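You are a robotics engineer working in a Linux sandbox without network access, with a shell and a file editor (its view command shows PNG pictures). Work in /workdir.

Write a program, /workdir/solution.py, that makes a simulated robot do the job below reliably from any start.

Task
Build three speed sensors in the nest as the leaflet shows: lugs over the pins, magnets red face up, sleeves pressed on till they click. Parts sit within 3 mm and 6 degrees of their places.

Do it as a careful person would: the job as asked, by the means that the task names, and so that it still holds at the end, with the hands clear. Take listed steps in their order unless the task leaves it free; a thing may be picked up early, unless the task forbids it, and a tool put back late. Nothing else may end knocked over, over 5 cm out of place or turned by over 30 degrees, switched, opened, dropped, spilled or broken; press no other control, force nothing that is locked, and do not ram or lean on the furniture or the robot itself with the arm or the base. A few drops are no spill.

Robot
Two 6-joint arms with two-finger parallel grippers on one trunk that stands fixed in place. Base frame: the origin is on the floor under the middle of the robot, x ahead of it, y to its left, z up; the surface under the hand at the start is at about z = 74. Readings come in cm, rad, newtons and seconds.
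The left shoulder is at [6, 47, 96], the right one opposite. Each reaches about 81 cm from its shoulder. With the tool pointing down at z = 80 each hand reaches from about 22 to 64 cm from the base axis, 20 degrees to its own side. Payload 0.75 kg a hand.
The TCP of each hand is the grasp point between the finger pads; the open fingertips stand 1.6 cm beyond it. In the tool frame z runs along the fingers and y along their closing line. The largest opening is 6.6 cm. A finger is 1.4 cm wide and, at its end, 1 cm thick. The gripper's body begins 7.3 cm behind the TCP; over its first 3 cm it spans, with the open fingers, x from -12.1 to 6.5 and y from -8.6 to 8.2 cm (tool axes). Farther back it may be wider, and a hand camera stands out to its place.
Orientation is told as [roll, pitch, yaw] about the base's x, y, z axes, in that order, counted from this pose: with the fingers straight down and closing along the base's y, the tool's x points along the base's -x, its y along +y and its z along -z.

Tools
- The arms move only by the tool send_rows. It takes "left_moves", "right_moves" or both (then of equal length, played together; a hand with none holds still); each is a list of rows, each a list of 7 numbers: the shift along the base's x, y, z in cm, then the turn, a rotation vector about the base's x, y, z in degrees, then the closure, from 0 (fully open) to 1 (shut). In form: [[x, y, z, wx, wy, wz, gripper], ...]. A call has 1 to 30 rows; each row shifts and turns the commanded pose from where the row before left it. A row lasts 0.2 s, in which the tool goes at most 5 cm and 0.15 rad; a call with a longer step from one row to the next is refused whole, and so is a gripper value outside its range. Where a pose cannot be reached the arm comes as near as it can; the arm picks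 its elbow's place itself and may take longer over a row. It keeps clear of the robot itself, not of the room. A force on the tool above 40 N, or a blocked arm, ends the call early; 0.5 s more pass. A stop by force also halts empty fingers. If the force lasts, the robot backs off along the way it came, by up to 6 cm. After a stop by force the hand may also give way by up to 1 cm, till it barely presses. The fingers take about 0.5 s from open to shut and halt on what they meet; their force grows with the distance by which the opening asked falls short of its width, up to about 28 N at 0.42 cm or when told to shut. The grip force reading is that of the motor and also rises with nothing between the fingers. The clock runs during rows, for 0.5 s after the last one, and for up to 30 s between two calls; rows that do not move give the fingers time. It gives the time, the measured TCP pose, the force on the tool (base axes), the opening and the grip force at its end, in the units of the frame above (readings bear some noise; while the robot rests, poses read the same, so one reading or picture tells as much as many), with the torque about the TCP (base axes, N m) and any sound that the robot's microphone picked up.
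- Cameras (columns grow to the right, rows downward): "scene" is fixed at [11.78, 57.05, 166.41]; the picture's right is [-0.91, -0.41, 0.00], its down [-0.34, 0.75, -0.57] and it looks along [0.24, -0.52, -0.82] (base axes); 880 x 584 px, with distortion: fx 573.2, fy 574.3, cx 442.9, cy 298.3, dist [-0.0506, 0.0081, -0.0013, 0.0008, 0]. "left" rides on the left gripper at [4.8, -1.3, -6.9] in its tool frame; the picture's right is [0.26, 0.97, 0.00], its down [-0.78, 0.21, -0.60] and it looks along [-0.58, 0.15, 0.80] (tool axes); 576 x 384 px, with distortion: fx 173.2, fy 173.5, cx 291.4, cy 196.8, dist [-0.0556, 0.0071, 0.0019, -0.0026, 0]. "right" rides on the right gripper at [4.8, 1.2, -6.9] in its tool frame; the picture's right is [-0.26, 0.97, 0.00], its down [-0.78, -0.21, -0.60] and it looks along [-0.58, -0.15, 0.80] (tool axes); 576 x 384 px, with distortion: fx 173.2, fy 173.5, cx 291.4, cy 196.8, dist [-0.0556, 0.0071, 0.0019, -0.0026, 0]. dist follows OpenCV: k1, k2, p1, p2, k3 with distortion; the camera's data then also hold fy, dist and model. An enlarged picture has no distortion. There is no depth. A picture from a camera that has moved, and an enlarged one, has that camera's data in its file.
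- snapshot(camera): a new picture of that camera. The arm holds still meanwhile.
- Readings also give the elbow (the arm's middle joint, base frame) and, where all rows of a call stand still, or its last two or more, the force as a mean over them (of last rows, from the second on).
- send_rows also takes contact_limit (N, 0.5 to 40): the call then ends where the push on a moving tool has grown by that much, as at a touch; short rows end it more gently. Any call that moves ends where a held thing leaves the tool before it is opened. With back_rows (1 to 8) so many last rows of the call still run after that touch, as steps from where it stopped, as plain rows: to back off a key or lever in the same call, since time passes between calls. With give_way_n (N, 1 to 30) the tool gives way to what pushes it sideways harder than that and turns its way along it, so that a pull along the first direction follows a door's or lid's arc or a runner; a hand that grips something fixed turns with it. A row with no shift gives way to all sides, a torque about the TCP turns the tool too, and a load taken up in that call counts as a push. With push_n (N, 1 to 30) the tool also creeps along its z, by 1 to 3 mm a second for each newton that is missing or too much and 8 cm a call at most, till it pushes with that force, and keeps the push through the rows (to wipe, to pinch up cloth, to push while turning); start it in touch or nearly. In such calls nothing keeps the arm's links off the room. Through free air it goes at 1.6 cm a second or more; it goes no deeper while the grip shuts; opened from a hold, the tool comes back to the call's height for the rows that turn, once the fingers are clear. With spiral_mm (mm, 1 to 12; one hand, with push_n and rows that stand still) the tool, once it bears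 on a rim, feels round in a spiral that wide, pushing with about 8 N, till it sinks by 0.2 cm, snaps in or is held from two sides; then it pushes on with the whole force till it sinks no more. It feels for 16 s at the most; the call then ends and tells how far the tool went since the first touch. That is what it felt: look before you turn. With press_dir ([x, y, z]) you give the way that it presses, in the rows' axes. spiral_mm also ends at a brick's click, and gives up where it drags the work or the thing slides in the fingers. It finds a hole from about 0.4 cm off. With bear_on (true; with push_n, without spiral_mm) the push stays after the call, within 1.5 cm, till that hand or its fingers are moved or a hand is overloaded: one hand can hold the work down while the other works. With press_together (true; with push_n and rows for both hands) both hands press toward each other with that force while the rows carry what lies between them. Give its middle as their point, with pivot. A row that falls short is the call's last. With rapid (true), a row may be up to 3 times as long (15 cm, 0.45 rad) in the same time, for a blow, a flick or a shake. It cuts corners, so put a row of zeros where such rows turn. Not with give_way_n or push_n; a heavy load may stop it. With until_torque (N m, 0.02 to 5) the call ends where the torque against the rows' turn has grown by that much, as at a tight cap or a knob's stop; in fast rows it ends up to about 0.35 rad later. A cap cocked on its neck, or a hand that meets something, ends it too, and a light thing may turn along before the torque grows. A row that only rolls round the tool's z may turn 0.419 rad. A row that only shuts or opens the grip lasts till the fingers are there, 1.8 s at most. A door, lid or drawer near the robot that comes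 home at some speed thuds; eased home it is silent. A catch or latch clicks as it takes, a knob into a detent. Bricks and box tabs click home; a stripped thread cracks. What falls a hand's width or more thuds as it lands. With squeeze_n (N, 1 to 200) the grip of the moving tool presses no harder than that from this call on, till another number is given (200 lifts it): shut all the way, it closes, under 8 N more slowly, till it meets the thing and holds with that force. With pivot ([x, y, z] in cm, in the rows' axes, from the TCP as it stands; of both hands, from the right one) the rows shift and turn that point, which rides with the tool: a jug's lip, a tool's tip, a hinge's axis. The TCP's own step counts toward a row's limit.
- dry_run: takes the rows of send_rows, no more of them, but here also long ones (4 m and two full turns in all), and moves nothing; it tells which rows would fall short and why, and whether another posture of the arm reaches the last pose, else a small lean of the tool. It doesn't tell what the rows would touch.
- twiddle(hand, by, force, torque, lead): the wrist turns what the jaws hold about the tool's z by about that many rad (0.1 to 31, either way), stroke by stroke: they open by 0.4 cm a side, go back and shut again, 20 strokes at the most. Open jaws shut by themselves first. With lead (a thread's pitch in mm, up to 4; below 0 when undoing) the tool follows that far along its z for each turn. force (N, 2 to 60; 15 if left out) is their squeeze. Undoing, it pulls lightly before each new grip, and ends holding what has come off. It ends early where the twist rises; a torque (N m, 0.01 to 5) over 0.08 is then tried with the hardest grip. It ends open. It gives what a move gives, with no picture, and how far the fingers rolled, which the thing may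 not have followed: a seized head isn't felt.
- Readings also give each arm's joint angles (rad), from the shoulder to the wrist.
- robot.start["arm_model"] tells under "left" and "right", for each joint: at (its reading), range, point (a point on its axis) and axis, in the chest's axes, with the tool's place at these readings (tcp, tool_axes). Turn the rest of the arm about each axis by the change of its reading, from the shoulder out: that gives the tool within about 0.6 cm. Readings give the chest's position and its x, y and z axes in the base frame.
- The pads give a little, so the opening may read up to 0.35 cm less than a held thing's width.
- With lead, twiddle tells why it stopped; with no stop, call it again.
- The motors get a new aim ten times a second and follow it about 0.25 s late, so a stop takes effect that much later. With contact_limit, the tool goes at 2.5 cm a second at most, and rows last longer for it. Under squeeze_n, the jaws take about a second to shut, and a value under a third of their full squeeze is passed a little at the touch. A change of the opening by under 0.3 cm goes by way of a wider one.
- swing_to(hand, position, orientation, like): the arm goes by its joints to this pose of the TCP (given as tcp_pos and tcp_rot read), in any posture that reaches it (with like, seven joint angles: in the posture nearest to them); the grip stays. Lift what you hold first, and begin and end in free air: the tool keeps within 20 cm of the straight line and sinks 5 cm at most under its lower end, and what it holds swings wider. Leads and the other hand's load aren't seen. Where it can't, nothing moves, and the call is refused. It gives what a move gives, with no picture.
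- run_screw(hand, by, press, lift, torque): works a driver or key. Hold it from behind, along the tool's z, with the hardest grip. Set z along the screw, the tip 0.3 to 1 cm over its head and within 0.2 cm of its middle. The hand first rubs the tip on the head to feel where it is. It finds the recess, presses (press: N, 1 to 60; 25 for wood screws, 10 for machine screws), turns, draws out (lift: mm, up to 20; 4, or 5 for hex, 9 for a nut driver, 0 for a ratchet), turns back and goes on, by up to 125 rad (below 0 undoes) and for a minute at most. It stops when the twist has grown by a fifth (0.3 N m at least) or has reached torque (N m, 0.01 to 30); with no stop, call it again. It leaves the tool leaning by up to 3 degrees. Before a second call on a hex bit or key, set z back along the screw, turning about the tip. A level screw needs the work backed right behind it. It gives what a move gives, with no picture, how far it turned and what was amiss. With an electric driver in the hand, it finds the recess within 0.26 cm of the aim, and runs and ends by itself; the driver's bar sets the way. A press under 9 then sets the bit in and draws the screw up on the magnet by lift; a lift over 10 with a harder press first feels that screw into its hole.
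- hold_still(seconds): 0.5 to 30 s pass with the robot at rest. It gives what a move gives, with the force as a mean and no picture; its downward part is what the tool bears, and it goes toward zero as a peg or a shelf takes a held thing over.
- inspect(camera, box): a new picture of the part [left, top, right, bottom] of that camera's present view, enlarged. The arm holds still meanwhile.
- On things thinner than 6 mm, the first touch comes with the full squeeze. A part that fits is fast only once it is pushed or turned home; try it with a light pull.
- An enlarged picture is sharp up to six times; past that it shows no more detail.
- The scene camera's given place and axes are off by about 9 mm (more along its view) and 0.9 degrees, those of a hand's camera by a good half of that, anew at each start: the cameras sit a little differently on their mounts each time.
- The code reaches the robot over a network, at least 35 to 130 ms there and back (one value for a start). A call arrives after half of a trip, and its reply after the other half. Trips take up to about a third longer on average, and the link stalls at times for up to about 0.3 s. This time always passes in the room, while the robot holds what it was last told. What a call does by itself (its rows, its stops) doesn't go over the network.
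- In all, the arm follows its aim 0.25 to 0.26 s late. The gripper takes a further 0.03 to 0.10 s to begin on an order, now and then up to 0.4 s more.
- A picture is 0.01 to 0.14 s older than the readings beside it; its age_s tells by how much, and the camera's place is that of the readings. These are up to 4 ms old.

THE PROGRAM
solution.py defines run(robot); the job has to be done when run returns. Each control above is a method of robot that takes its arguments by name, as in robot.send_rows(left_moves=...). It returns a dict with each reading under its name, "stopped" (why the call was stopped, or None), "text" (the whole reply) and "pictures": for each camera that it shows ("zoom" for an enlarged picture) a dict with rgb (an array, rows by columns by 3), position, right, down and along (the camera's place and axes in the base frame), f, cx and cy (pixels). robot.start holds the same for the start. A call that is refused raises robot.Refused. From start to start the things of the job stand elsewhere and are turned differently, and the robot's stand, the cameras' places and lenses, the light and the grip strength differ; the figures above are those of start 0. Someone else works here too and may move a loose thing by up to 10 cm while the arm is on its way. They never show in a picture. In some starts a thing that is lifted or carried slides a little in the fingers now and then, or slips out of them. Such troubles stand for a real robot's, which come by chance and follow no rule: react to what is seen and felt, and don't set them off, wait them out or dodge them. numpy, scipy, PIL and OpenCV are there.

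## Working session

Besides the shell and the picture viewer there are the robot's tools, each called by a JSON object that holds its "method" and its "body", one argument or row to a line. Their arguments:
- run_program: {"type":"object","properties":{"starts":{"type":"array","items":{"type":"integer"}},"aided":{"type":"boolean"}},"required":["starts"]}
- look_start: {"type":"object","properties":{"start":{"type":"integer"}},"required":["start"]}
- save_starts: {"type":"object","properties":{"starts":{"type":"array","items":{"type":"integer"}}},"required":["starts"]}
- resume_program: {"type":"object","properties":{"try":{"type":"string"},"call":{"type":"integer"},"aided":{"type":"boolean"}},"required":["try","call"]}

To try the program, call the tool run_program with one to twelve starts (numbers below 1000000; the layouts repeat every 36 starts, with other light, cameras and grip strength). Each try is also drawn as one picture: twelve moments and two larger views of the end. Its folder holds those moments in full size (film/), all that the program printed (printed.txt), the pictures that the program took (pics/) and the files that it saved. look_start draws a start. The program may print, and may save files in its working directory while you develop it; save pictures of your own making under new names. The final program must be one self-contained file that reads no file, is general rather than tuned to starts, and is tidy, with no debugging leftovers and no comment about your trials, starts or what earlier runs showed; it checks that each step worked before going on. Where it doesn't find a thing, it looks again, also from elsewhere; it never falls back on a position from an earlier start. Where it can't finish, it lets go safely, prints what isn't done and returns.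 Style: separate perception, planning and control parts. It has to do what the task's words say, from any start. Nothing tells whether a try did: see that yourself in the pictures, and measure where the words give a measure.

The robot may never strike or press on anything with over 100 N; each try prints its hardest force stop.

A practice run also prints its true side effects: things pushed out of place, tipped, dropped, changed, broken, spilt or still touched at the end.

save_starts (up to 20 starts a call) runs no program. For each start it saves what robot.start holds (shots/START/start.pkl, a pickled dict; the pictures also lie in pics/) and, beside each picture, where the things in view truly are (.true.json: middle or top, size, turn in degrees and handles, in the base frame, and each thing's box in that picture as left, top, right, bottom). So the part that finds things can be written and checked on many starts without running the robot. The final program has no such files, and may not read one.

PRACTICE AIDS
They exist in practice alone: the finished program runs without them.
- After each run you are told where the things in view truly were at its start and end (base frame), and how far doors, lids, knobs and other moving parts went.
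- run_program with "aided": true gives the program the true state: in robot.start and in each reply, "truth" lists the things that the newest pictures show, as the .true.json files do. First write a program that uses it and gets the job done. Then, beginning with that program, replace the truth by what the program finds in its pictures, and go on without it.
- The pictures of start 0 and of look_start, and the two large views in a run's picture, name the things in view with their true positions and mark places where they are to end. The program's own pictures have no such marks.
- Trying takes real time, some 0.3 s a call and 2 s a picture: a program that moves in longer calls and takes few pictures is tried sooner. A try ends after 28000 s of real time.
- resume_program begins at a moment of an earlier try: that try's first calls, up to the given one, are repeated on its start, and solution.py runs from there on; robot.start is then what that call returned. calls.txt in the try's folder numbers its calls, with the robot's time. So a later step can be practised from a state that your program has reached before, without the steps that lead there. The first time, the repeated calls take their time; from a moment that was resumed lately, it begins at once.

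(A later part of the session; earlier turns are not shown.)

```bash
cd /workdir && cat src/h_control.py
```

```text
# ======================================================================================
# CONTROL: one arm with its gripper and its camera
# ======================================================================================

class Setback(Exception):
    """A step went wrong in a way that calls for a new look and a new try."""


class Blocked(Setback):
    """The arm has been stopped."""


class Lost(Setback):
    """The part has left the fingers."""


class Arm:
    """An arm, steered by its joints. Each joint sags below its aim and follows it only beyond a
    dead band, so the aim is kept that far in the lead. The robot takes only changes of the aim;
    where the aim itself lies is learnt from where the arm comes to rest."""
    FRICTION = np.array([[3, 6, 4.5, 3, 4, 4], [0, 8.8, 4.5, 1, 1, 0]]) / 1000     # unloaded, and per load
    SAG = np.array([0, 15, 6, 8.5, 6, 5]) / 1000
    STIFFNESS = np.array([43, 265, 227, 10, 37, 10.4]) * 100      # N cm per rad
    SQUEEZE, STEP = 25, 0.45

    def __init__(self, robot, side):
        self.robot, self.side, self.shoulder = robot, side, SHOULDERS[side]
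        self.calibration = Calibration(self.shoulder)
        self.opening, self.snapped = FULL_OPENING, False
        self.grip = self.load = None        # the width of what is held, and points on it in the tool's frame
        self.note(robot.start)
        self.aim, self.lead = self.slack_aim(self.q), np.zeros(6)
        self.lens = {key: value for key, value in robot.start["pictures"][side].items() if key != "rgb"}
        self.frame = np.array(robot.start["pictures"][side]["rgb"].shape[1::-1])
        u, _, v = np.linalg.svd(np.array([self.lens[axis] for axis in ("right", "down", "along")]).T)
        self.mount = inv(forward(self.shoulder, self.q)) @ pose(u @ v, self.lens["position"])
        self.gains = np.ones(3, np.float32)

    def note(self, reply):
        axes = Rotation.from_euler("xyz", reply[self.side + "_tcp_rot"]).as_matrix() @ DOWN
        self.q = inverse(self.shoulder, pose(axes, reply[self.side + "_tcp_pos"]))
        self.width, self.push, self.reply = reply[self.side + "_width"], reply[self.side + "_wrist_force"][2], reply

    @property
    def tool(self):
        return self.calibration.tool(self.q)

    # ---- camera

    def enlarge(self, point, half):
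        """An enlarged picture that shows `half` cm above and below a point in the tool's frame."""
        local = apply(inv(self.mount), point)
        slopes = local[:2] / max(local[2], 1)
        centre = slopes * (1 + self.lens["dist"][0] * min(slopes @ slopes, 3)) * self.lens["f"]
        size = np.clip(half / norm(local) * self.lens["f"] / self.frame[1], 1 / 12, 0.49) * self.frame
        centre = np.clip(centre + [self.lens["cx"], self.lens["cy"]], size, self.frame - size)
        box = [float(edge) for edge in (*(centre - size), *(centre + size))]
        picture = self.robot.inspect(camera=self.side, box=box)["pictures"]["zoom"]
        return dict(picture, rgb=picture["rgb"] * self.gains)

    def view(self, point, half, of_load=False):
        picture = self.enlarge(apply(inv(self.tool), point), half)
        hulls = hand_hulls(self.width, None if of_load else self.load, self.mount, 0.05)
        return View(picture, self.tool @ self.mount, hulls, point)

    # ---- motion

    def play(self, aims):
        """Sends joint aims as rows. Raises a Setback if they are cut short."""
        for first in range(0, len(aims), 30):
            batch = np.vstack([self.aim, aims[first:first + 30]])
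            poses = forward(self.shoulder, batch)
            rows = [[*step[:3], *step[3:] / DEG, 1 - self.opening / FULL_OPENING]
                    for step in difference(poses[1:], poses[:-1])]
            self.note(self.robot.send_rows(**{self.side + "_moves": np.array(rows).tolist()}, squeeze_n=self.SQUEEZE))
            stopped, text = self.reply["stopped"], self.reply["text"]
            self.aim = self.q if stopped else self.slack_aim(self.q) if "out of reach" in text else batch[-1]
            self.snapped |= "snap" in text or "click" in text
            if self.grip is not None and (self.width < 0.25 or "left the tool" in text):
                self.grip = self.load = None
                raise Lost("the part has slipped out of the fingers")
            if stopped or "out of reach" in text:
                raise Blocked(f"the {self.side} arm was stopped: {stopped or 'out of reach'}")

    def slack_aim(self, q):
        """The aim at which the motors just hold the arm at q."""
        return q - self.SAG * joint_loads(self.shoulder, q)

    def follow(self, path, pace):
        """Moves through free air along a dense path of joint readings, at most `pace` cm a row."""
        poses = forward(self.shoulder, path)
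        steps = difference(poses[1:], poses[:-1])
        lengths = np.maximum(np.linalg.norm(steps[:, :3], axis=1), 36 * np.linalg.norm(steps[:, 3:], axis=1))
        along = np.r_[0, np.cumsum(lengths + 1e-9)]
        speeds = np.ones(int(along[-1] / pace) + 3)
        speeds[[0, -1]], speeds[-2] = 0.35, 0.7
        start, aims, lead = self.q, [], self.aim - self.slack_aim(self.q)
        for mark in np.cumsum(speeds) / speeds.sum() * along[-1]:
            q = np.array([np.interp(mark, along, column) for column in path.T])
            band = self.FRICTION[0] + self.FRICTION[1] * np.abs(joint_loads(self.shoulder, q))
            lead = np.clip(lead + 8 * (q - start), -band, band)
            aims, start = aims + [self.slack_aim(q) + lead], q
        self.play(self.eased(aims + aims[-1:]))
        self.aim = self.aim + 0.5 * np.clip(self.q - path[-1], -0.04, 0.04)
        self.lead = self.aim - self.q

    def eased(self, aims):
        """Aims, with more of them put in wherever a row would be too long."""
        rows = [self.aim]
        for aim in aims:
            step = difference(*forward(self.shoulder, np.array([aim, rows[-1]])))
            rows += list(np.linspace(rows[-1], aim, int(max(norm(step[:3]) / 4.2, norm(step[3:]) / 0.125)) + 2)[1:])
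        return np.array(rows[1:])

    def travel(self, path):
        """Follows a planned route of true joint angles."""
        readings = path - self.calibration.errors(path - self.calibration.offsets)
        goal = self.calibration.joints(forward(self.shoulder, path[-1]))
        share = np.linspace(0, 1, len(path))[:, None]
        readings += (1 - share) * (self.q - readings[0]) + share * (goal - readings[-1])
        self.follow(readings, 3.0 if self.grip is None else 2.2)

    def glide(self, *goals):
        """Moves the tool in straight lines from pose to pose."""
        poses = np.array([nudged(start, share * difference(goal, start))
                          for start, goal in zip((self.tool, *goals), goals) for share in np.linspace(0, 1, 12)[1:]])
        self.follow(np.vstack([self.q, self.calibration.joints(poses)]), 1.2)

    def rise(self):
        """Goes straight up till the hand and its load are clear of all parts."""
        hover = hover_over(self, self.tool)
        if hover[2, 3] > self.tool[2, 3] + 1:
            self.glide(hover)

    def offset(self, goal, point):
        """The place of a point that rides with the tool, counted from where it is in a tool pose."""
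        return apply(self.tool, point) - apply(goal, point)

    def descent(self, q, point, nod):
        """Joint rates that take a point down by 1 cm, and those that shift it with the elbow at rest.
        The arm only runs true while all its pitch joints turn; for that the tool may have to `nod`."""
        slopes = self.calibration.slopes(q, point)
        others, down = np.linalg.pinv(slopes * [1, 1, 0, 1, 1, 1]), np.r_[-UP, 0, 0, 0]
        bend = np.linalg.lstsq(slopes, down, 1e-3)[0][2]
        if nod:
            bend = max(bend, 0.008 / np.sin(max(q[2] + ARM_BEND - np.pi / 2, 0.3) / 2))
        return others @ (down - bend * slopes[:, 2]) + bend * np.eye(6)[2], others[:, :3]

    def sink(self, drop, miss, point):
        """One step down that also takes out some of a sideways miss, if one is given. No joint turns
        back through its dead band but the waist, which gets a kick and is then left slack."""
        waist, outward = self.q[0], direction(self.q[0])
        rates, shifts = self.descent(self.q, point, miss.any())
        way = drop * rates - shifts @ (miss * [1, 1, 0] - 0.45 * (miss @ outward) * outward)
        need = way[0] * (abs(way[0]) > 0.0006)
        aims = self.aim + np.outer([0.7, 1], way * (way * rates > 0))
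        aims[:, 0] = waist + np.array([np.sign(need) * self.FRICTION[0, 0] + 1.6 * need, need])
        self.play(self.eased(aims))
        self.aim[0] += 0.4 * (self.q[0] - waist - need)

    def lower(self, goal, point=FINGERTIP, clear=0.0, patience=1.5):
        """Sinks to a tool pose, or till it pushes or lags by `patience`; tells how far short of it the hand is.
        It steers `point` while that is more than `clear` above its goal, and then leaves it to be guided."""
        lag, offset = 0.0, self.offset(goal, point)
        for _ in range(30):
            if offset[2] < 0.1 or lag >= patience * ramp(self.push, 18, 10):
                break
            drop = offset[2] / np.ceil(offset[2] / min(self.STEP, 1.2 * patience))
            self.sink(drop, np.clip(offset, -0.3, 0.3) * (offset[2] > clear), point)
            height, offset = offset[2], self.offset(goal, point)
            lag = max(lag + drop - (height - offset[2]), 0)
            if lag < 0.08:
                self.lead = self.aim - self.q
        return offset[2]

    def line_up(self, goal, tolerance, point=FINGERTIP):
        """Comes down to a tool pose from straight above, anew if it ends beside it; tells how far off it is."""
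        q, run_up = self.calibration.joints(goal), 4 * self.STEP
        nod = self.calibration.slopes(q, point)[3:] @ self.descent(q, point, True)[0]
        far, near = (turned(goal, -height * nod, apply(goal, point)) for height in (2 * run_up, run_up))
        for attempt in range(4):
            top = max(self.offset(goal, point)[2], 2 * run_up)
            self.glide(*(shifted(T, height * UP) for T, height in ((far, top), (far, 2 * run_up), (near, run_up))))
            short = self.lower(goal, point)
            miss = norm(self.offset(goal, point)[:2]) if short < 0.3 else short
            if miss < tolerance or attempt and short >= 0.3:
                break
        return miss

    def bear(self, force):
        """Lets the fingertips push straight down with a force (N)."""
        aim = self.q + self.lead - force * self.calibration.slopes(self.q, FINGERTIP)[2] / self.STIFFNESS
        self.play(self.eased(np.linspace(self.aim, aim, int(np.abs(aim - self.aim).max() / 0.015) + 2)[1:]))

    def wiggle(self, twist):
        """Works the hand to and fro about the vertical through its fingertips."""
        turn = twist * np.linalg.pinv(self.calibration.slopes(self.q, FINGERTIP), 1e-3)[:, 5]
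        self.play(self.eased(self.aim + np.outer((1, 0, -1, 0) * 2, turn)))

    def pull_free(self):
        """Draws a held part up a little, and twists it loose from whatever it is wedged on."""
        self.glide(shifted(self.tool, 0.4 * UP))
        self.wiggle(7 * DEG)

    def ease_in(self, goal, mouth, point, is_square=lambda: True):
        """Lowers a held part, whose guide begins `mouth` above its goal. Where it catches it is
        wiggled under a light push, unless it has missed the guide or no longer sits square."""
        for _ in range(4):
            short = self.lower(shifted(goal, -0.15 * UP), point, mouth, 0.33) - 0.15
            if short < 0.1 or norm(self.offset(goal, point)[:2]) > (0.12 if short > mouth - 0.3 else 0.45):
                return
            self.bear(3.2)
            self.wiggle(4 * DEG)
            if not is_square() or self.offset(goal, point)[2] > short - 0.15:
                return

    def push_till_snap(self, limit):
        """Pushes down harder and harder, till there is a snap or the force (N) is at its limit."""
        for force in np.arange(4, limit + 1, 4):
            if not self.snapped:
                self.bear(force)

    # ---- gripper

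    def open(self, opening):
        self.grip = self.load = None
        if abs(opening - self.opening) > 0.05:
            self.opening = min(opening, FULL_OPENING)
            self.play(np.array([self.aim] * 2))

    def close(self):
        self.opening = 0.0
        self.play(np.array([self.aim] * 3))
```

```bash
cd /workdir && cat src/f_perception.py
```

```text
# ======================================================================================
# PERCEPTION: the robot's own errors, the fixtures and the parts
# ======================================================================================

@dataclass(eq=False)
class Thing:
    """Something that stands on the bench; parts have a kind."""
    solid: Solid
    T: np.ndarray
    kind: Kind = None

    @property
    def middle(self):
        return apply(self.T, self.solid.middle)


def white_balance(rgb):
    """Gains that give the table, the background of this picture, its usual blue."""
    logs = np.log(np.asarray(rgb, float)[::4, ::4].reshape(-1, 3) + 8)
    logs = logs[logs.max(1) > np.percentile(logs.max(1), 70) - 0.5]
    blueness = logs[:, 2] - logs[:, 0]
    table = logs[(blueness >= np.percentile(blueness, 50)) & (blueness <= np.percentile(blueness, 85))]
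    cast = np.median(table - table[:, 1:2], 0) - [-0.22, 0, 0.16]
    return np.exp(-np.clip(cast, -0.15, 0.15)).astype(np.float32)


def fit_mount(picture, opening, mount):
    """The camera's true place on the hand, from a picture of the fingers; None if in doubt."""
    poses = [shifted(inv(mount), dz * UP) for dz in np.arange(-1.2, 1.3, 0.3)]
    view, fingers = View(picture, np.eye(4)), fingers_solid(opening)
    fits = [hunt([view], fingers, [T], 1.2, 0.1, 1, (1.0, 0.012)) for T in poses]
    best = max(fits, key=lambda fit: fit.edges)
    best = refine([view], fingers, best.T, (6, 4, 3, 2), (1.0, 0.012))
    return inv(best.T) if best.edges > 0.8 else None


def fit_nest(view, guess, radius):
    """The nest in one picture, near a guess; None if in doubt."""
    turns, lifts = grid(np.arange(-9, 10, 3) * DEG, (-1.5, 0, 1.5)) if radius > 3 else (np.zeros(1), np.zeros(1))
    poses = pose(spin(2, turns) @ guess[:3, :3], guess[:3, 3] + lifts[:, None] * UP)
    fit = hunt([view], NEST, poses, radius, 0.4, 3, (2, 0.1))
    return fit.T if fit.edges > 0.62 and fit.count > 170 else None


def fit_calibrations(sightings):
    """The calibrations and the level nest that best explain the sightings.

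    sightings: for each side, a list of (joint readings, the nest in the tool's frame).
    """
    sides = [side for side in sightings if sightings[side]]
    data = [[np.array(column) for column in zip(*sightings[side])] for side in sides]
    first = forward(SHOULDERS[sides[0]], data[0][0][0]) @ data[0][1][0]

    def unpack(x):
        nest = pose(spin(2, 0.05 * x[2]), [*(first[:2, 3] + 5 * x[:2]), NEST_TOP])
        return nest, [Calibration(SHOULDERS[side], values)
                      for side, values in zip(sides, x[3:].reshape(len(sides), -1))]

    def misfits(x):
        nest, calibrations = unpack(x)
        gaps = [difference(c.tool(q) @ seen, nest) for c, (q, seen) in zip(calibrations, data)]
        return np.r_[(np.vstack(gaps) / [0.07, 0.07, 0.07, 0.003, 0.003, 0.002]).ravel(), x]

    x = least_squares(misfits, np.zeros(3 + len(sides) * len(Calibration.USUAL)), max_nfev=5).x
    nest, calibrations = unpack(least_squares(misfits, x, loss="soft_l1", f_scale=2, max_nfev=5).x)
    return nest, dict(zip(sides, calibrations))


def fit_leaflet(views):
    """The leaflet, by its pale sheet and the blue table round its foot; None if in doubt."""
    x, y, turn = grid(np.arange(50, 82, 1.0), np.arange(-24, 25, 1.5), np.arange(-24, 25, 3) * DEG)
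    poses = pose(spin(2, turn), np.c_[x, y, np.full(len(x), TABLE)]).astype(np.float32)
    score = np.zeros(len(poses))
    for view in views:
        small = cv2.resize(view.image, None, fx=0.25, fy=0.25, interpolation=cv2.INTER_AREA)
        shares = colour_shares(small, view.bright)
        paper = (shares["pale"] - shares["blue"]).astype(np.float32)
        for name, sign in (("pale", 1), ("blue", -1)):
            local = view.local(apply(poses, LEAFLET.marks[name][::2]))
            u = view.pixels(local)
            shown = (u > 0).all(-1) & (u < view.size).all(-1) & (local[..., 2] > 1)
            score += sign * (sample(paper, (u - 1.5) / 4) * shown).sum(1)
    fit = refine(views, LEAFLET, poses[score.argmax()].astype(float), (24, 16, 10, 6, 4, 3),
                 (2, 2, 0.3, 0.005, 0.02, 0.08), 0.3)
    return levelled(fit.T, TABLE) if fit.colour > 0.7 and fit.count > 30 else None


class Mosaic:
    """Pictures of the table, laid side by side on one grid."""
    CELL, CORNER, SHAPE, SPAN = 0.4, np.array([-12.0, -96.0]), (290, 480), 60

    def __init__(self, views):
        self.views, self.tiles = views, []
        for view in views:
            middle = np.round((view.target[:2] - self.CORNER) / self.CELL).astype(int)
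            middle = np.clip(middle, self.SPAN, np.array(self.SHAPE) - self.SPAN - 1)
            plane = pose(None, [*self.place(middle)[:2], TABLE + 0.6])
            window = tuple(slice(m - self.SPAN, m + self.SPAN + 1) for m in middle)
            self.tiles.append((Sheet(view, plane, [(self.SPAN - 0.5) * self.CELL] * 2, self.CELL), window))

    @classmethod
    def cells(cls, places):
        return tuple(np.round((places[..., :2] - cls.CORNER) / cls.CELL).astype(int).T)

    @classmethod
    def place(cls, cell):
        xy = cls.CORNER + cls.CELL * np.asarray(cell)
        return np.concatenate([xy, np.full(xy.shape[:-1] + (1,), TABLE)], -1)

    @classmethod
    def places(cls):
        return cls.place(np.stack(np.indices(cls.SHAPE), -1))

    def merged(self, layer):
        """The greatest value, cell by cell, that `layer` gives for any sheet."""
        total = np.zeros(self.SHAPE, np.float32)
        for sheet, window in self.tiles:
            total[window] = np.maximum(total[window], layer(sheet) * sheet.valid)
        return total

    def mean(self, layer, size):
        return cv2.blur(layer, (round(size / self.CELL) | 1,) * 2)

    def outside(self, sheet, things, whole=True, margin=0.8):
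        """1 where a sheet shows none of the things or, if not `whole`, none of their edges."""
        covered = np.zeros(sheet.valid.shape, np.uint8)
        for thing in things:
            points = apply(thing.T, thing.solid.creases[:, :3])
            if thing.kind is None:
                points = np.vstack([points - np.minimum(drop, points[:, 2:] - TABLE) * UP for drop in (0, 1, 2, 30)])
            cells = np.round(sheet.cells(points) + sheet.middle).astype(np.int32)
            if whole:
                cv2.fillConvexPoly(covered, cv2.convexHull(cells[:, ::-1].copy()), 1)
            else:
                covered[tuple(cells[((cells >= 0) & (cells < len(covered))).all(1)].T)] = 1
        return 1 - cv2.dilate(covered, disc(round(margin / self.CELL))).astype(np.float32)

    def table(self):
        """1 on the table top."""
        bare = (self.merged(lambda sheet: sheet.colours["blue"]) > 0.6).astype(np.uint8)
        count, labels, stats, middles = cv2.connectedComponentsWithStats(cv2.erode(bare, disc(1)))
        pieces = [k for k in range(1, count) if stats[k, 4] > 300 and abs(self.place(middles[k][::-1])[1]) < 52]
        top = np.zeros(self.SHAPE, np.uint8)
        if pieces:
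            cv2.fillConvexPoly(top, cv2.convexHull(cv2.findNonZero(np.isin(labels, pieces).astype(np.uint8))), 1)
        return top

    def boards(self, known):
        """The kit boards: pale plates that are none of the known things."""
        pale = self.merged(lambda sheet: sheet.colours["pale"] * self.outside(sheet, known)) * self.table()
        plates, found, spent = self.mean(pale, 15), {}, []
        while len(found) < len(BOARDS) and len(spent) < 4:
            share, place = self.peak(plates, spent, 14)
            if share < 0.4:
                break
            spent.append(place)
            views = sorted(self.views, key=lambda view: norm(view.target - place))[:3]
            poses = pose(spin(2, np.arange(-28, 29, 4) * DEG), place)
            fits = {solid: hunt(views, solid, poses, 4, 0.4, 2, (2, 2, 0.2, 0.01, 0.01, 0.1), slack=0.15)
                    for solid in BOARDS if solid not in found}
            solid = max(fits, key=lambda s: fits[s].merit)
            if fits[solid].merit > 0.4:
                found[solid] = Thing(solid, levelled(fits[solid].T, TABLE))
        return list(found.values())

    def unseen(self):
        return 1 - self.merged(lambda sheet: 1)

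    def hints(self, plates, solids, region):
        """How strongly each cell of a region hints at an unknown part, given the plates on which
        parts may lie and the other known things."""
        total = np.zeros(self.SHAPE, np.float32)
        for sheet, window in self.tiles:
            colours = sheet.colours
            odd = self.outside(sheet, plates, False, 1.2) * (2 * np.abs(sheet.field) + colours["dark"]) \
                + self.outside(sheet, plates) * (1 - colours["blue"]) \
                + 3 * (colours["red"] + colours["green"] + colours["copper"])
            odd = (odd * self.outside(sheet, solids) * sheet.valid * region[window]).astype(np.float32)
            total[window] = np.maximum(total[window], self.mean(odd, 2.4) - self.mean(odd, 12))
        return total

    def peak(self, layer, spent, radius):
        """The highest value of a layer and its place, leaving out the surroundings of spent places."""
        layer = layer.copy()
        for place in spent:
            cell = np.round((place[:2] - self.CORNER) / self.CELL).astype(int)
            cv2.circle(layer, (int(cell[1]), int(cell[0])), round(radius / self.CELL), 0, -1)
        cell = np.unravel_index(layer.argmax(), self.SHAPE)
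        return layer[cell], self.place(cell)


def attitudes(kind, upright):
    """Axes that a part may have: standing, or tilted and lying in every direction."""
    turns = np.arange(0, 360, 15) * DEG
    if upright:
        R = spin(2, turns[:1] if kind.round else turns)
        return R if kind.reversible or not kind.round else np.vstack([R, R @ spin(0, np.pi)])
    if not kind.round:
        turn, tilt, roll = grid(turns, np.array([25, 50, 75, 100]) * DEG, turns[::2])
    else:
        turn, tilt, roll = grid(turns, np.array([25, 55, 90]) * DEG, [0.0])
    return spin(2, turn) @ spin(1, tilt) @ spin(2, roll)


def identify(views, place, floors, kinds):
    """The part that close pictures show near a place, standing on one of the floors; or None."""
    sheets = [Sheet(view, pose(None, [*place[:2], floors[0] + 0.8]), (2.5, 2.5), 0.15) for view in views]
    area = {name: min(sheet.colours[name].sum() for sheet in sheets[:2]) * 0.15 ** 2 for name in sheets[0].colours}
    hinted = {HEAD: area["dark"] > 2, RING: area["green"] > 0.3, MAGNET: area["red"] + area["dark"] > 0.3,
              COIL: area["copper"] > 0.02 or area["pale"] > 0.5, SLEEVE: True}
    best = (Fit(None), None)
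    for upright in (True, False):
        for kind in (kind for kind in kinds if hinted[kind]):
            poses = [kind.solid.resting(R, place, floor) for R in attitudes(kind, upright)
                     for floor in (floors if upright else floors[:1])]
            fit = hunt(views, kind.solid, poses, 2.4, 0.18, 4 if upright else 8)
            best = max(best, (fit, kind), key=lambda pair: pair[0].merit)
        if best[0].merit > 0.55:
            break
    return best


def flipped(kind, T):
    return T @ pose(spin(0, np.pi), 2 * kind.solid.middle[2] * UP)


def righted(kind, T):
    """A part's pose with its axis exactly vertical if it is nearly so, and pointing up if it may."""
    if kind.reversible and T[2, 2] < 0:
        T = flipped(kind, T)
    tilt = between(T[:3, 2], UP * np.sign(T[2, 2]))
    return turned(T, tilt, apply(T, kind.solid.middle)) if norm(tilt) < 4 * DEG else T


def track(views, thing, radius, spread):
    """The fit of a thing close to where it is thought to be."""
    if thing.solid.radius < 6:
        return hunt(views, thing.solid, [thing.T], radius, 0.1, 1, spread)
    wide = radius * views[0].scale(views[0].target)
    return refine(views, thing.solid, thing.T, [max(wide * share, 2) for share in (1, 0.6, 0.35, 0.2, 0.1, 0)], spread)


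def fit_held(view, kind, tool, held, opening):
    """The fit of a part between the fingers, or None; it may have slid, or turned about the line of the grip."""
    T, grip, axes = tool @ held, apply(tool, FINGERTIP), view.T[:3, :3]

    def worth(fit):
        gripped = kind.solid.distance(apply(inv(fit.T) @ tool, pad_points(opening))).min(1).max() < 0.2
        return (gripped and fit.count > 60) * fit.edges * (0.8 + 0.2 * fit.colour)

    fit = hunt([view], kind.solid, [T], 0.3, 0.07, 1, (0.3, 0.05), axes)
    if worth(fit) < 0.6:
        poses = [shifted(turned(T, tool[:3, 1] * a * DEG, grip), tool[:3, 2] * d)
                 for a in (0, -10, 10, -22, 22, -38, 38, -60, 60, -85, 85) for d in (-0.3, 0, 0.4)]
        moved = hunt([view], kind.solid, poses, 0.7, 0.09, 10, (0.4, 0.15), axes, worth=worth)
        fit = moved if worth(moved) > worth(fit) + 0.05 else fit
    if kind.round:
        fit.T = pose(rot(between(T[:3, 2], fit.T[:3, 2])) @ T[:3, :3], fit.T[:3, 3])
    return fit if worth(fit) > 0.33 else None


def fit_station(view, station, stack):
    """The fit of the head in a station, behind the parts that have been put on it."""
    solid = functools.reduce(lambda both, kind: both.behind(kind.solid, kind.seat), stack[1:], HEAD.solid)
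    return track([view], Thing(solid, station), 0.8, (0.5, 0.5, 0.15, 0.004, 0.004, 0.05))


def fit_top(view, head, stack):
    """The fit of the top part of a stack, at any height on the head's axis, or else cocked on it."""
    *below, top = stack

    def hidden(height):
        return functools.reduce(lambda both, kind: both.behind(kind.solid, kind.seat - height), below, top.solid)

    fits = [refine([view], hidden(z), head @ pose(None, z * UP), (5, 3, 2), (0.03, 0.03, 0.2, 0.03, 0.03, 0.01))
            for z in np.arange(top.seat, top.mouth + 0.3, 0.25)]
    best = max(fits, key=lambda fit: fit.merit)
    if best.merit < 0.55:
        height = top.mouth - 0.35
        poses = [head @ pose(rot(tilt * DEG * direction(way)), height * UP)
                 for tilt in (10, 20, 32) for way in np.arange(0, 360, 30) * DEG]
        cocked = hunt([view], hidden(height), poses, 0.7, 0.1, 6, (0.4, 0.15), view.T[:3, :3])
        best = cocked if cocked.merit > best.merit + 0.1 else best
    return best
```

```bash
cd /workdir && cat src/d_models.py src/e_vision.py | head -430
```

```text
# ======================================================================================
# MODELS: the parts, the fixtures and the hand
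# ======================================================================================

TABLE = 74.0
NEST_TOP = TABLE + 2.5
POCKETS = (-7.5, 0.0, 7.5)      # along the nest's y
FULL_OPENING = 6.6


def head_solid():
    """Origin under the flange, pole along z, lug along -x."""
    lug = (-2.345, 0)
    creases = [teardrop(1.495, 0.79, 2.345, z) for z in (0, 0.9)]
    creases += [arc(r, z, 14, lug) for r in (0.328, 0.475) for z in (0, 0.9)]
    creases += [arc(0.941, 0.9, 24), arc(0.941, 2.16, 24), arc(0.297, 2.31, 10), arc(0.197, 5.0, 8)]
    creases += [rectangle(0.646, 0.845, 0.15, z, 0.25) for z in (-1.5, 0)]
    creases += [line([x, y, -1.5], [x, y, 0], 8) for x in (-0.606, 0.606) for y in (-0.805, 0.805)]
    bodies = [tube(1.495 - 0.705 * k, 0, 0.9, centre=(-2.345 * k, 0)) for k in np.linspace(0, 1, 5)]
    bodies += [tube(0.941, 0, 2.16), tube(0.79, 0, 2.31), tube(0.297, 0, 4.9), block(0.646, 0.845, -1.5, 0, 0.15)]
    walls = [(1.495, 0, 0.9, 0), (0.79, 0, 0.9, -2.345), (0.941, 0.9, 2.16, 0), (0.297, 2.31, 4.8, 0)]
    marks = {"dark": [arc(1.25, 0, 8), arc(1.25, 0.9, 8), arc(1.495, 0.45, 6, (0, 0), -1.8, 1.8),
                      arc(0.941, 1.6, 8), arc(0.6, 2.31, 4), rectangle(0.646, 0.845, 0.3, -0.8, 1)],
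             "brass": [arc(0.4, z, 6, lug) for z in (0, 0.9)]}
    return Solid(creases, bodies, walls, marks)


def ring_solid():
    creases = [arc(r, z, 40) for r in (0.985, 1.278) for z in (0, 0.8)] + [arc(1.356, z, 48) for z in (0.1, 0.7)]
    return Solid(creases, [tube(1.356, 0.1, 0.7, 0.985), tube(1.278, 0, 0.8, 0.985)], [(1.356, 0.1, 0.7, 0)],
                 {"green": [arc(1.12, z, 12) for z in (0, 0.8)]})


def magnet_solid():
    """The red face is on top."""
    creases = [arc(0.333, z, 20) for z in (0, 0.705, 0.8)] + [arc(0.85, z, 40) for z in (0.033, 0.705)]
    creases += [arc(0.817, z, 40) for z in (0, 0.8)]
    return Solid(creases, [tube(0.85, 0.033, 0.767, 0.333), tube(0.817, 0, 0.8, 0.333)], [(0.85, 0.033, 0.767, 0)],
                 {"red": [arc(0.6, 0.8, 12)], "dark": [arc(0.85, 0.35, 8), arc(0.6, 0, 12)]})


def coil_solid():
    creases = [arc(0.335, z, 20) for z in (0, 0.16, 1.44, 1.6)] + [arc(0.785, z, 40) for z in (0.16, 1.44)]
    creases += [arc(0.85, z, 40) for z in (0.04, 0.16, 1.44, 1.56)]
    bodies = [tube(0.85, 0.04, 0.16, 0.335), tube(0.85, 1.44, 1.56, 0.335), tube(0.785, 0, 1.6, 0.335)]
    marks = {"copper": [arc(0.785, z, 10) for z in (0.5, 1.1)], "pale": [arc(0.6, z, 8) for z in (0, 1.6)]}
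    return Solid(creases, bodies, [(0.785, 0.16, 1.44, 0)], marks)


def sleeve_solid():
    """Origin in the open end."""
    creases = [arc(1.232, z, 48) for z in (0, 0.54, 3.41)] + [arc(1.103, 3.56, 48), arc(0.99, 0, 40)]
    return Solid(creases, [tube(1.232, 0, 3.41, 0.99), tube(1.103, 3.36, 3.56)], [(1.232, 0, 3.41, 0)])


def nest_solid():
    """Origin in the mouth of the middle pocket; the pins lie along -x."""
    middle, tabs = (-0.8, 0), [(-0.8, -12.9), (-0.8, 12.9)]
    creases = [rectangle(5.0, 11.25, 0.6, 0, 0.45, middle), rectangle(5.48, 11.7, 0.8, -1.55, 0.9, middle)]
    for y in POCKETS:
        creases += [rectangle(0.84, 1.04, 0.3, 0, 0.2, (0, y)), rectangle(0.69, 0.89, 0.2, -0.18, 0.25, (0, y)),
                    arc(0.2, 0.76, 8, (-2.3, y))]
    creases += [arc(0.42, 0.07, 10, (x - 0.8, y)) for x in (-4, 4) for y in (-10.2, 10.2)]
    creases += [rectangle(1.2, 1.0, 0.1, -2.2, 0.7, tab) for tab in tabs]
    bodies = [block(5, 11.25, -2.5, 0, 0.6, middle), block(5.48, 11.7, -2.5, -1.55, 0.8, middle)]
    bodies += [block(1.2, 1.0, -2.5, -2.1, 0, tab) for tab in tabs] + [tube(0.55, -2.5, -1.7, 0, tab) for tab in tabs]
    bodies += [tube(0.2, 0, 0.76, 0, (-2.3, y)) for y in POCKETS]
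    pocket_floors = [[x, y + d, -0.1] for y in POCKETS for x in (-0.2, 0.2) for d in (-0.3, 0.3)]
    return Solid(creases, bodies, marks={"dark": [pocket_floors]}, skin=0.22)


def board_solid(depth, studs, rail=False):
    """A kit board with rows of three studs (x, radius), and maybe a rail with pockets."""
    rows = (-5.5, 0, 5.5)
    creases = [rectangle(depth / 2, 9, 0.8, 0.8, 0.5)]
    creases += [arc(r, 1.2, int(6 + 10 * r), (x, y)) for x, r in studs for y in rows]
    bodies = [block(depth / 2, 9, 0, 0.8, 0.8)] + [tube(r, 0, 1.2, 0, (x, y)) for x, r in studs for y in rows]
    if rail:
        creases += [rectangle(2.5, 8.5, 0.5, 2.5, 0.5, (4, 0))]
        creases += [rectangle(0.75, 0.95, 0.2, 2.5, 0.4, (4.5, y)) for y in rows]
        bodies += [block(2.5, 8.5, 0, 2.5, 0.5, (4, 0))]
    return Solid(creases, bodies, marks={"pale": [[[x, y, 0.8] for x in (-7, -2) for y in (-8, -3, 3, 8)]]}, skin=0.1)


def leaflet_solid():
    """Origin in the middle of its foot; it leans back along x."""
    top = np.array([14.0, 0, 26.3])
    creases = [line(-21 * EY + end, 21 * EY + end, 40) for end in (0 * top, top)]
    creases += [line(y * EY, y * EY + top, 24) for y in (-21, 21)]
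    steps = np.linspace(0, 1, 21)[1:]
    bodies = [block(0.6, 21, 0, k * top[2], 0, (k * top[0] - 0.6, 0)) for k in steps]
    bodies += [block(3, 21, 0, 0.5, 0, (16.4, 0))]
    marks = {"pale": [line(-20.2 * EY + k * top, 20.2 * EY + k * top, 28) for k in (0.03, 0.15, 0.35)],
             "blue": [line([x, -23, 0], [x, 23, 0], 30) for x in (-0.8, -2.5)]
             + [line([0, y, 0], [8, y, 0], 8) for y in (-24, -22, 22, 24)]}
    return Solid(creases, bodies, marks=marks, skin=1.0)


@dataclass(eq=False)
class Kind:
    """A kind of part. Heights are along its axis, or along the head's for `seat` and `mouth`."""
    name: str
    solid: Solid
    seat: float         # where its origin ends
    mouth: float        # where its origin is when it first meets what guides it
    holds: tuple        # where it can be gripped: (height, diameter, cost)
    face: tuple         # where it can be pressed: (height, opening of the fingers)
    round: bool = True
    reversible: bool = False


HEAD = Kind("head", head_solid(), 0.0, 1.5, ((1.6, 1.88, 0.0), (3.5, 0.6, 2.0), (4.2, 0.6, 2.5)), (0.9, 2.3),
            round=False)
RING = Kind("ring", ring_solid(), 0.9, 2.31, ((0.4, 2.71, 0.0),), (0.8, 2.15), reversible=True)
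MAGNET = Kind("magnet", magnet_solid(), 2.31, 5.0, ((0.4, 1.7, 0.0),), (0.8, 1.0))
COIL = Kind("coil", coil_solid(), 3.11, 5.0, ((0.8, 1.64, 0.0),), (1.6, 1.0), reversible=True)
SLEEVE = Kind("sleeve", sleeve_solid(), 1.7, 4.71, ((1.7, 2.46, 0.0), (2.6, 2.46, 0.2)), (3.56, 0.3))
KINDS = (HEAD, RING, MAGNET, COIL, SLEEVE)      # in the leaflet's order
NEST, LEAFLET = nest_solid(), leaflet_solid()
BOARDS = (board_solid(16, [(-4.5, 0.22)], rail=True), board_solid(18, [(-6, 0.85), (0, 0.22), (6, 0.85)]))

FINGERTIP = np.array([0.32, 0, 1.56])       # midway between the tips' edges, in the tool's frame


def finger_section(opening, depth):
    """The span in x and in y of the finger on the +y side, `depth` behind its tip."""
    inner = opening / 2 + 0.099 * depth
    return (-0.18 - 0.359 * depth, 0.82 + 0.194 * depth), (inner, inner + 0.17 + 0.348 * depth)


def finger_corners(opening, depth):
    xs, ys = finger_section(opening, depth)
    return np.array([[x, y, FINGERTIP[2] - depth] for x in xs for y in ys])


def fingers_solid(opening):
    """The edges of both fingers that the hand's own camera sees."""
    tip, back = finger_corners(opening, 0), finger_corners(opening, 4)
    window = [[x, opening / 2 + 0.099 * depth, FINGERTIP[2] - depth]
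              for x, depth in ((0.2, 1.8), (0.592, 3.8), (-0.524, 3.8))]
    edges = np.vstack([line(tip[0], tip[2], 14), line(tip[2], back[2], 14), line(tip[0], back[0], 20),
                       line(tip[3], back[3], 20), line(window[0], window[1], 8), line(window[0], window[2], 8)])
    return Solid([edges, edges * [1, -1, 1, 1, -1, 1]], [tube(0.1, 0.5, 0.6)], skin=1.0)


def hand_hulls(opening, load, mount, margin):
    """The fingers and a load of points, a little enlarged, as convex hulls in the frame of a camera at `mount`."""
    finger, hulls = np.vstack([finger_corners(opening, 0), finger_corners(opening, 8.5)]), []
    for points in (finger, finger * [1, -1, 1], *([] if load is None else [load])):
        planes = ConvexHull(apply(inv(mount), points)).equations
        hulls.append(np.unique(np.c_[planes[:, :3], margin - planes[:, 3]].round(4), axis=0))
    return hulls


def pad_points(opening):
    """Points on the gripping face of either finger."""
    x, depth = grid(np.linspace(-0.2, 0.85, 4), np.linspace(0, 1.2, 5))
    pad = np.c_[x, opening / 2 + 0.099 * depth, FINGERTIP[2] - depth]
    return np.array([pad, pad * [1, -1, 1]])


def box_points(xs, ys, z, step):
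    """Points round the rim of a level rectangle."""
    x, y = grid(*(np.linspace(a, b, int(np.ceil((b - a) / step)) + 1) for a, b in (xs, ys)))
    rim = np.isin(x, xs) | np.isin(y, ys)
    return np.c_[x, y, np.full(len(x), z)][rim]


@functools.lru_cache(maxsize=64)
def hand_points(opening):
    """Points on the fingertips, on the rest of the fingers and on the hand's body."""
    def fingers(depths, step):
        one = np.vstack([box_points(*finger_section(opening, d), FINGERTIP[2] - d, step) for d in depths])
        return np.vstack([one, one * [1, -1, 1]])

    blocks = [((-3.5, 3.5), (-8.6, 8.6), (-7.3, -10.5)), ((-1, 1), (-6, 6), (-7.3,)),
              ((3.5, 6.5), (-2.5, 2.5), (-6.0, -9.0)), ((-12.1, -5.5), (-2.5, 2.5), (-8.5, -13.5)),
              ((-4, 4), (-4, 4), (-14, -19, -24))]
    body = np.vstack([box_points(xs, ys, z, 1.8 if z > -9 else 3.5) for xs, ys, zs in blocks for z in zs])
    return fingers((0, 0.45, 0.9), 0.55), fingers((1.6, 2.6, 3.8, 5.2, 6.8), 1.4), body


# ======================================================================================
# PERCEPTION: pictures and the fitting of shapes to them
# ======================================================================================

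def ramp(x, zero, one):
    return np.clip((x - zero) / (one - zero), 0, 1)


def colour_shares(rgb, bright):
    """How well pixels match each named colour, from 0 to 1; `bright` is the picture's level."""
    r, g, b = np.moveaxis(np.log(rgb + 8), -1, 0)
    warm, yellow, level = r - g, g - b, rgb.max(-1) / bright
    blue = ramp(b - r, 0.06, 0.2)
    plain = ramp(np.abs(warm) + np.abs(yellow), 0.6, 0.4)
    return {"red": ramp(warm, 0.4, 0.65) * ramp(yellow, 0.45, 0.3),
            "copper": ramp(warm, 0.3, 0.45) * ramp(yellow, 0.3, 0.45),
            "green": ramp(warm, -0.3, -0.5) * ramp(yellow, 0.1, 0.3),
            "brass": ramp(warm, 0.45, 0.35) * ramp(warm, -0.15, -0.05) * ramp(yellow, 0.25, 0.45),
            "dark": ramp(level, 0.62, 0.45) * ramp(b - r, 0.36, 0.22) * plain,
            "pale": ramp(level, 0.45, 0.6) * (1 - blue) * plain,
            "blue": blue * ramp(yellow, 0.05, -0.02)}


def sample(image, u, cubic=False):
    """Values of an image at pixel places u (rows x columns x 2)."""
    return cv2.remap(image, u.astype(np.float32), None, cv2.INTER_CUBIC if cubic else cv2.INTER_LINEAR,
                     borderMode=cv2.BORDER_REPLICATE)


class View:
    """An enlarged picture, with the camera's pose T and the fingers that stand in its way."""

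    def __init__(self, picture, T, fingers=(), target=None):
        self.image = cv2.GaussianBlur(np.asarray(picture["rgb"], np.float32), (0, 0), 0.7)
        self.bright = float(np.percentile(self.image[::8, ::8].max(-1), 70)) + 1
        self.f, self.centre = picture["f"], np.array([picture["cx"], picture["cy"]])
        self.size = np.array(self.image.shape[1::-1])
        self.T, self.fingers, self.target = T, fingers, target

    @property
    def eye(self):
        return self.T[:3, 3]

    def local(self, points):
        return (points - self.eye) @ self.T[:3, :3]

    def pixels(self, local):
        return self.f * local[..., :2] / np.maximum(local[..., 2:], 0.3) + self.centre

    def scale(self, point):
        """Pixels per cm at a point."""
        return self.f / max(self.local(point)[2], 1.0)

    def sees(self, local):
        """Which points, in the camera's frame, lie in the picture and not behind a finger."""
        u = self.pixels(local)
        return (u > 3).all(-1) & (u < self.size - 4).all(-1) & (local[..., 2] > 1) \
            & ~behind_hulls(local, self.fingers)

    def find_edges(self, u, normal, reach):
        """Distance along the normals to the likeliest edge near each pixel, and its contrast."""
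        steps = np.arange(-reach - 1.5, reach + 1.6, 0.5)
        across = u[:, None] + normal[:, None] * steps[:, None]
        along = normal[:, None, ::-1] * [1, -1]
        profile = sum(sample(self.image, across + k * along, True) for k in (-1, 0, 1)) / 3
        slope = np.linalg.norm(profile[:, 2:] - profile[:, :-2], axis=2)
        peak = (slope[:, 1:-1] >= slope[:, 2:]) & (slope[:, 1:-1] > slope[:, :-2])
        gain = 200 / (profile.mean((1, 2)) + 70)
        merit = peak * np.minimum(slope[:, 1:-1] * gain[:, None], 20)
        merit *= np.exp(-0.5 * (steps[2:-2] / (0.6 * reach)) ** 2)
        best, rows = merit.argmax(1), np.arange(len(u))
        a, b, c = (slope[rows, best + k] for k in range(3))
        place = steps[best + 2] + 0.25 * np.clip((a - c) / (a - 2 * b + c - 1e-6), -1, 1)
        return place, b * gain * (merit.max(1) > 0)

    def match(self, solid, T, drift, reach):
        """Gaps between the solid's edges and the picture's: gap, weight, and the gap's derivatives."""
        edges = solid.edges(apply(inv(T), self.eye))
        points = apply(T, edges[:, :3])
        keep = self.sees(self.local(points))
        if keep.sum() < 4:
            return np.zeros(0), np.zeros(0), np.zeros((0, 6)), np.zeros((0, 2))
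        points, tangents = points[keep], edges[keep, 3:] @ T[:3, :3].T
        local = self.local(points)
        u = self.pixels(local)
        normal = unit(self.pixels(self.local(points + 0.01 * tangents)) - u)[:, ::-1] * [-1, 1]
        gap, contrast = self.find_edges(u + drift, normal, reach)
        pull = np.c_[normal, -(normal * local[:, :2]).sum(1) / local[:, 2]] * self.f / local[:, 2:]
        pull = pull @ self.T[:3, :3].T
        lever = points - apply(T, solid.middle)
        return gap, ramp(contrast, 2, 10), np.c_[pull, np.cross(lever, pull)], normal

    def colours(self, solid, T):
        """For each colour of the solid, how well its marks in sight match."""
        found = {}
        for name, marks in solid.marks.items():
            local = self.local(apply(T, marks[solid.shows(marks, apply(inv(T), self.eye))]))
            local = local[self.sees(local)]
            if len(local):
                found[name] = colour_shares(sample(self.image, self.pixels(local)[None])[0], self.bright)[name]
        return found


def behind_hulls(points, hulls):
    """Whether the way from the origin to each point crosses a convex hull (rows n, d: n.x <= d)."""
    hidden = np.zeros(points.shape[:-1], bool)
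    for hull in hulls:
        rate = points @ hull[:, :3].T + 1e-9
        share = hull[:, 3] / rate
        hidden |= np.where(rate < 0, share, 0).max(-1) < np.where(rate > 0, share, 1).min(-1).clip(None, 1)
    return hidden


@dataclass
class Fit:
    """A pose of a solid, with the shares of its edges and of its colours that the pictures bear out."""
    T: np.ndarray
    edges: float = 0.0
    colour: float = 0.0
    count: int = 0

    @property
    def merit(self):
        return self.edges * (0.25 + 0.75 * self.colour)


def refine(views, solid, T, reaches, spread=(1.0, 0.2), slack=0.06):
    """Moves a solid till its edges lie on those of the pictures.

    reaches: how far to look for edges, in pixels, round by round; spread: how far (cm, rad) the
    first pose may be off; slack: how far (cm) the pictures may disagree among themselves.
    """
    middle = pose(None, solid.middle)
    first, drifts = T @ middle, np.zeros((len(views), 2))
    slacks = [(slack if len(views) > 1 else 1e-4) * view.scale(first[:3, 3]) for view in views]
    stiffness = 1 / np.r_[np.repeat(spread, 6 // len(spread)), np.repeat(slacks, 2)] ** 2
    for reach in reaches:
        gaps, weights, rows = [np.zeros(0)], [np.zeros(0)], [np.zeros((0, len(stiffness)))]
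        for i, view in enumerate(views):
            gap, weight, by_pose, by_drift = view.match(solid, T, drifts[i], reach)
            row = np.zeros((len(gap), len(stiffness)))
            row[:, :6], row[:, 6 + 2 * i:8 + 2 * i] = by_pose, by_drift
            gaps.append(gap), weights.append(weight), rows.append(row)
        gap, weight, J = np.concatenate(gaps), np.concatenate(weights), np.vstack(rows)
        if len(gap) < 8:
            return Fit(T)
        back, left = np.r_[difference(first, T @ middle), -drifts.ravel()], gap
        for share in (0.6, 0.4, 0.3, 0.3):
            trust = weight / (1 + (left / max(share * reach, 0.7)) ** 2) ** 2
            step = np.linalg.solve(J.T * trust @ J + np.diag(stiffness), J.T @ (trust * gap) + stiffness * back)
            left = gap - J @ step
        T, drifts = nudged(T @ middle, step[:6]) @ inv(middle), drifts + step[6:].reshape(-1, 2)
    seen = [view.colours(solid, T) for view in views]
    groups = [np.concatenate([s[name] for s in seen if name in s]) for name in set().union(*seen)]
    colour = sum(g.sum() for g in groups) / sum(len(g) for g in groups) if groups else 1.0
    return Fit(T, float(np.mean((np.abs(left) < 1) & (weight > 0.15))), float(colour), len(gap))


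class Sheet:
    """A picture laid flat on a plane: cell by cell the edges' directions and the colours.

    The cells cover `half` = (hx, hy) cm each way from the origin of `plane`, in its x and y.
    """
    FINE = 3

    def __init__(self, view, plane, half, cell):
        self.view, self.plane, self.cell = view, plane, cell
        self.middle = np.ceil(np.asarray(half) / cell).astype(int)
        axes = [(np.arange((2 * n + 1) * self.FINE) - (n * self.FINE + 1)) * cell / self.FINE
                for n in self.middle]
        to_camera = (inv(view.T) @ plane).astype(np.float32)
        local = axes[0].astype(np.float32)[:, None, None] * to_camera[:3, 0] \
            + axes[1].astype(np.float32)[None, :, None] * to_camera[:3, 1] + to_camera[:3, 3]
        blur = 0.4 * view.scale(plane[:3, 3]) * cell / self.FINE
        image = cv2.GaussianBlur(view.image, (0, 0), blur) if blur > 0.6 else view.image
        flat = sample(image, view.pixels(local))
        self.points = apply(view.T, local[1::self.FINE, 1::self.FINE])
        valid = view.sees(local[1::self.FINE, 1::self.FINE]).astype(np.uint8)
        self.valid = cv2.erode(valid, np.ones((3, 3), np.uint8)).astype(np.float32)
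        gx, gy = cv2.Sobel(flat, -1, 0, 1) / 8, cv2.Sobel(flat, -1, 1, 0) / 8
        xx, xy, yy = ((a * b).sum(-1) for a, b in ((gx, gx), (gx, gy), (gy, gy)))
        floor = ((flat.mean(-1) + 70) / 50) ** 2
        field = self.pooled(np.dstack([yy - xx, -2 * xy]) / (xx + yy + floor)[..., None])
        field = cv2.GaussianBlur(field * self.valid[..., None], (0, 0), 0.7)
        self.field = field[..., 0] + 1j * field[..., 1]
        self.rgb = self.pooled(flat)
        self.colours = {name: share * self.valid for name, share in colour_shares(self.rgb, view.bright).items()}

    def pooled(self, image):
        return cv2.resize(image, None, fx=1 / self.FINE, fy=1 / self.FINE, interpolation=cv2.INTER_AREA)

    def cells(self, points):
        """Where points fall on the sheet, seen from the camera, in cells from its middle."""
        to_plane = inv(self.plane)
        eye, points = apply(to_plane, self.view.eye), apply(to_plane, points)
        depth = np.maximum((eye[2] - points[:, 2:]) / eye[2], 0.05)
        return (eye[:2] + (points[:, :2] - eye[:2]) / depth) / self.cell

    def slid(self, layer, cells, weights, reach):
        """The weighted sum of a layer over some cells, for every shift of up to `reach` cells."""
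        cells = np.round(cells).astype(int)
        inside = (np.abs(cells) <= self.middle - reach).all(1)
        corners = cells[inside] + self.middle - reach
        windows = np.lib.stride_tricks.sliding_window_view(layer, (2 * reach + 1,) * 2)
        return np.tensordot(weights[inside].astype(layer.dtype), windows[corners[:, 0], corners[:, 1]], 1).real

    def support(self, solid, T, reach, every):
        """How well the sheet bears out the solid at T, for every shift along the plane."""
        eye = apply(inv(T), self.view.eye)
        edges = solid.edges(eye, every)
        cells = self.cells(apply(T, edges[:, :3]))
        run = (self.cells(apply(T, edges[:, :3] + 0.01 * edges[:, 3:])) - cells) @ [1, 1j]
        total = self.slid(self.field, cells, np.exp(-2j * np.angle(run)) / max(len(edges), 20), reach)
        marks = {name: points[solid.shows(points, eye)] for name, points in solid.marks.items()}
        count = sum(len(points) for points in marks.values())
        for name, points in marks.items():
            weights = np.full(len(points), 0.3 / max(count, 1))
            total = total + self.slid(self.colours[name], self.cells(apply(T, points)), weights, reach)
        return total


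def hunt(views, solid, poses, radius, cell, keep=4, spread=(1.0, 0.2), axes=np.eye(3), slack=0.06,
         worth=lambda fit: fit.merit):
    """The best fit of a solid near any of the poses, each slid by up to `radius` along the x and
    y of `axes`; `cell` is the coarseness of that search."""
    centre = np.mean([apply(T, solid.middle) for T in poses], 0)
    reach = int(np.ceil(radius / cell))
    half = radius + 1.4 * solid.radius + 2 * cell
    sheets = [Sheet(view, pose(axes, centre), (half, half), cell) for view in views]
    found = []
    for T in poses:
        total = sum(sheet.support(solid, T, reach, 2) for sheet in sheets)
        best = np.array(np.unravel_index(total.argmax(), total.shape))
        found.append((total.max(), shifted(T, axes[:, :2] @ (best - reach) * cell)))
    found.sort(key=lambda item: -item[0])
    wide = 2.2 * cell * np.mean([view.scale(centre) for view in views])
    reaches = [max(wide * share, 2.5) for share in (1, 0.7, 0.45, 0.25)] + [2]
    fits = [refine(views, solid, T, reaches, spread, slack) for _, T in found[:keep]]
    return max(fits, key=worth)
```

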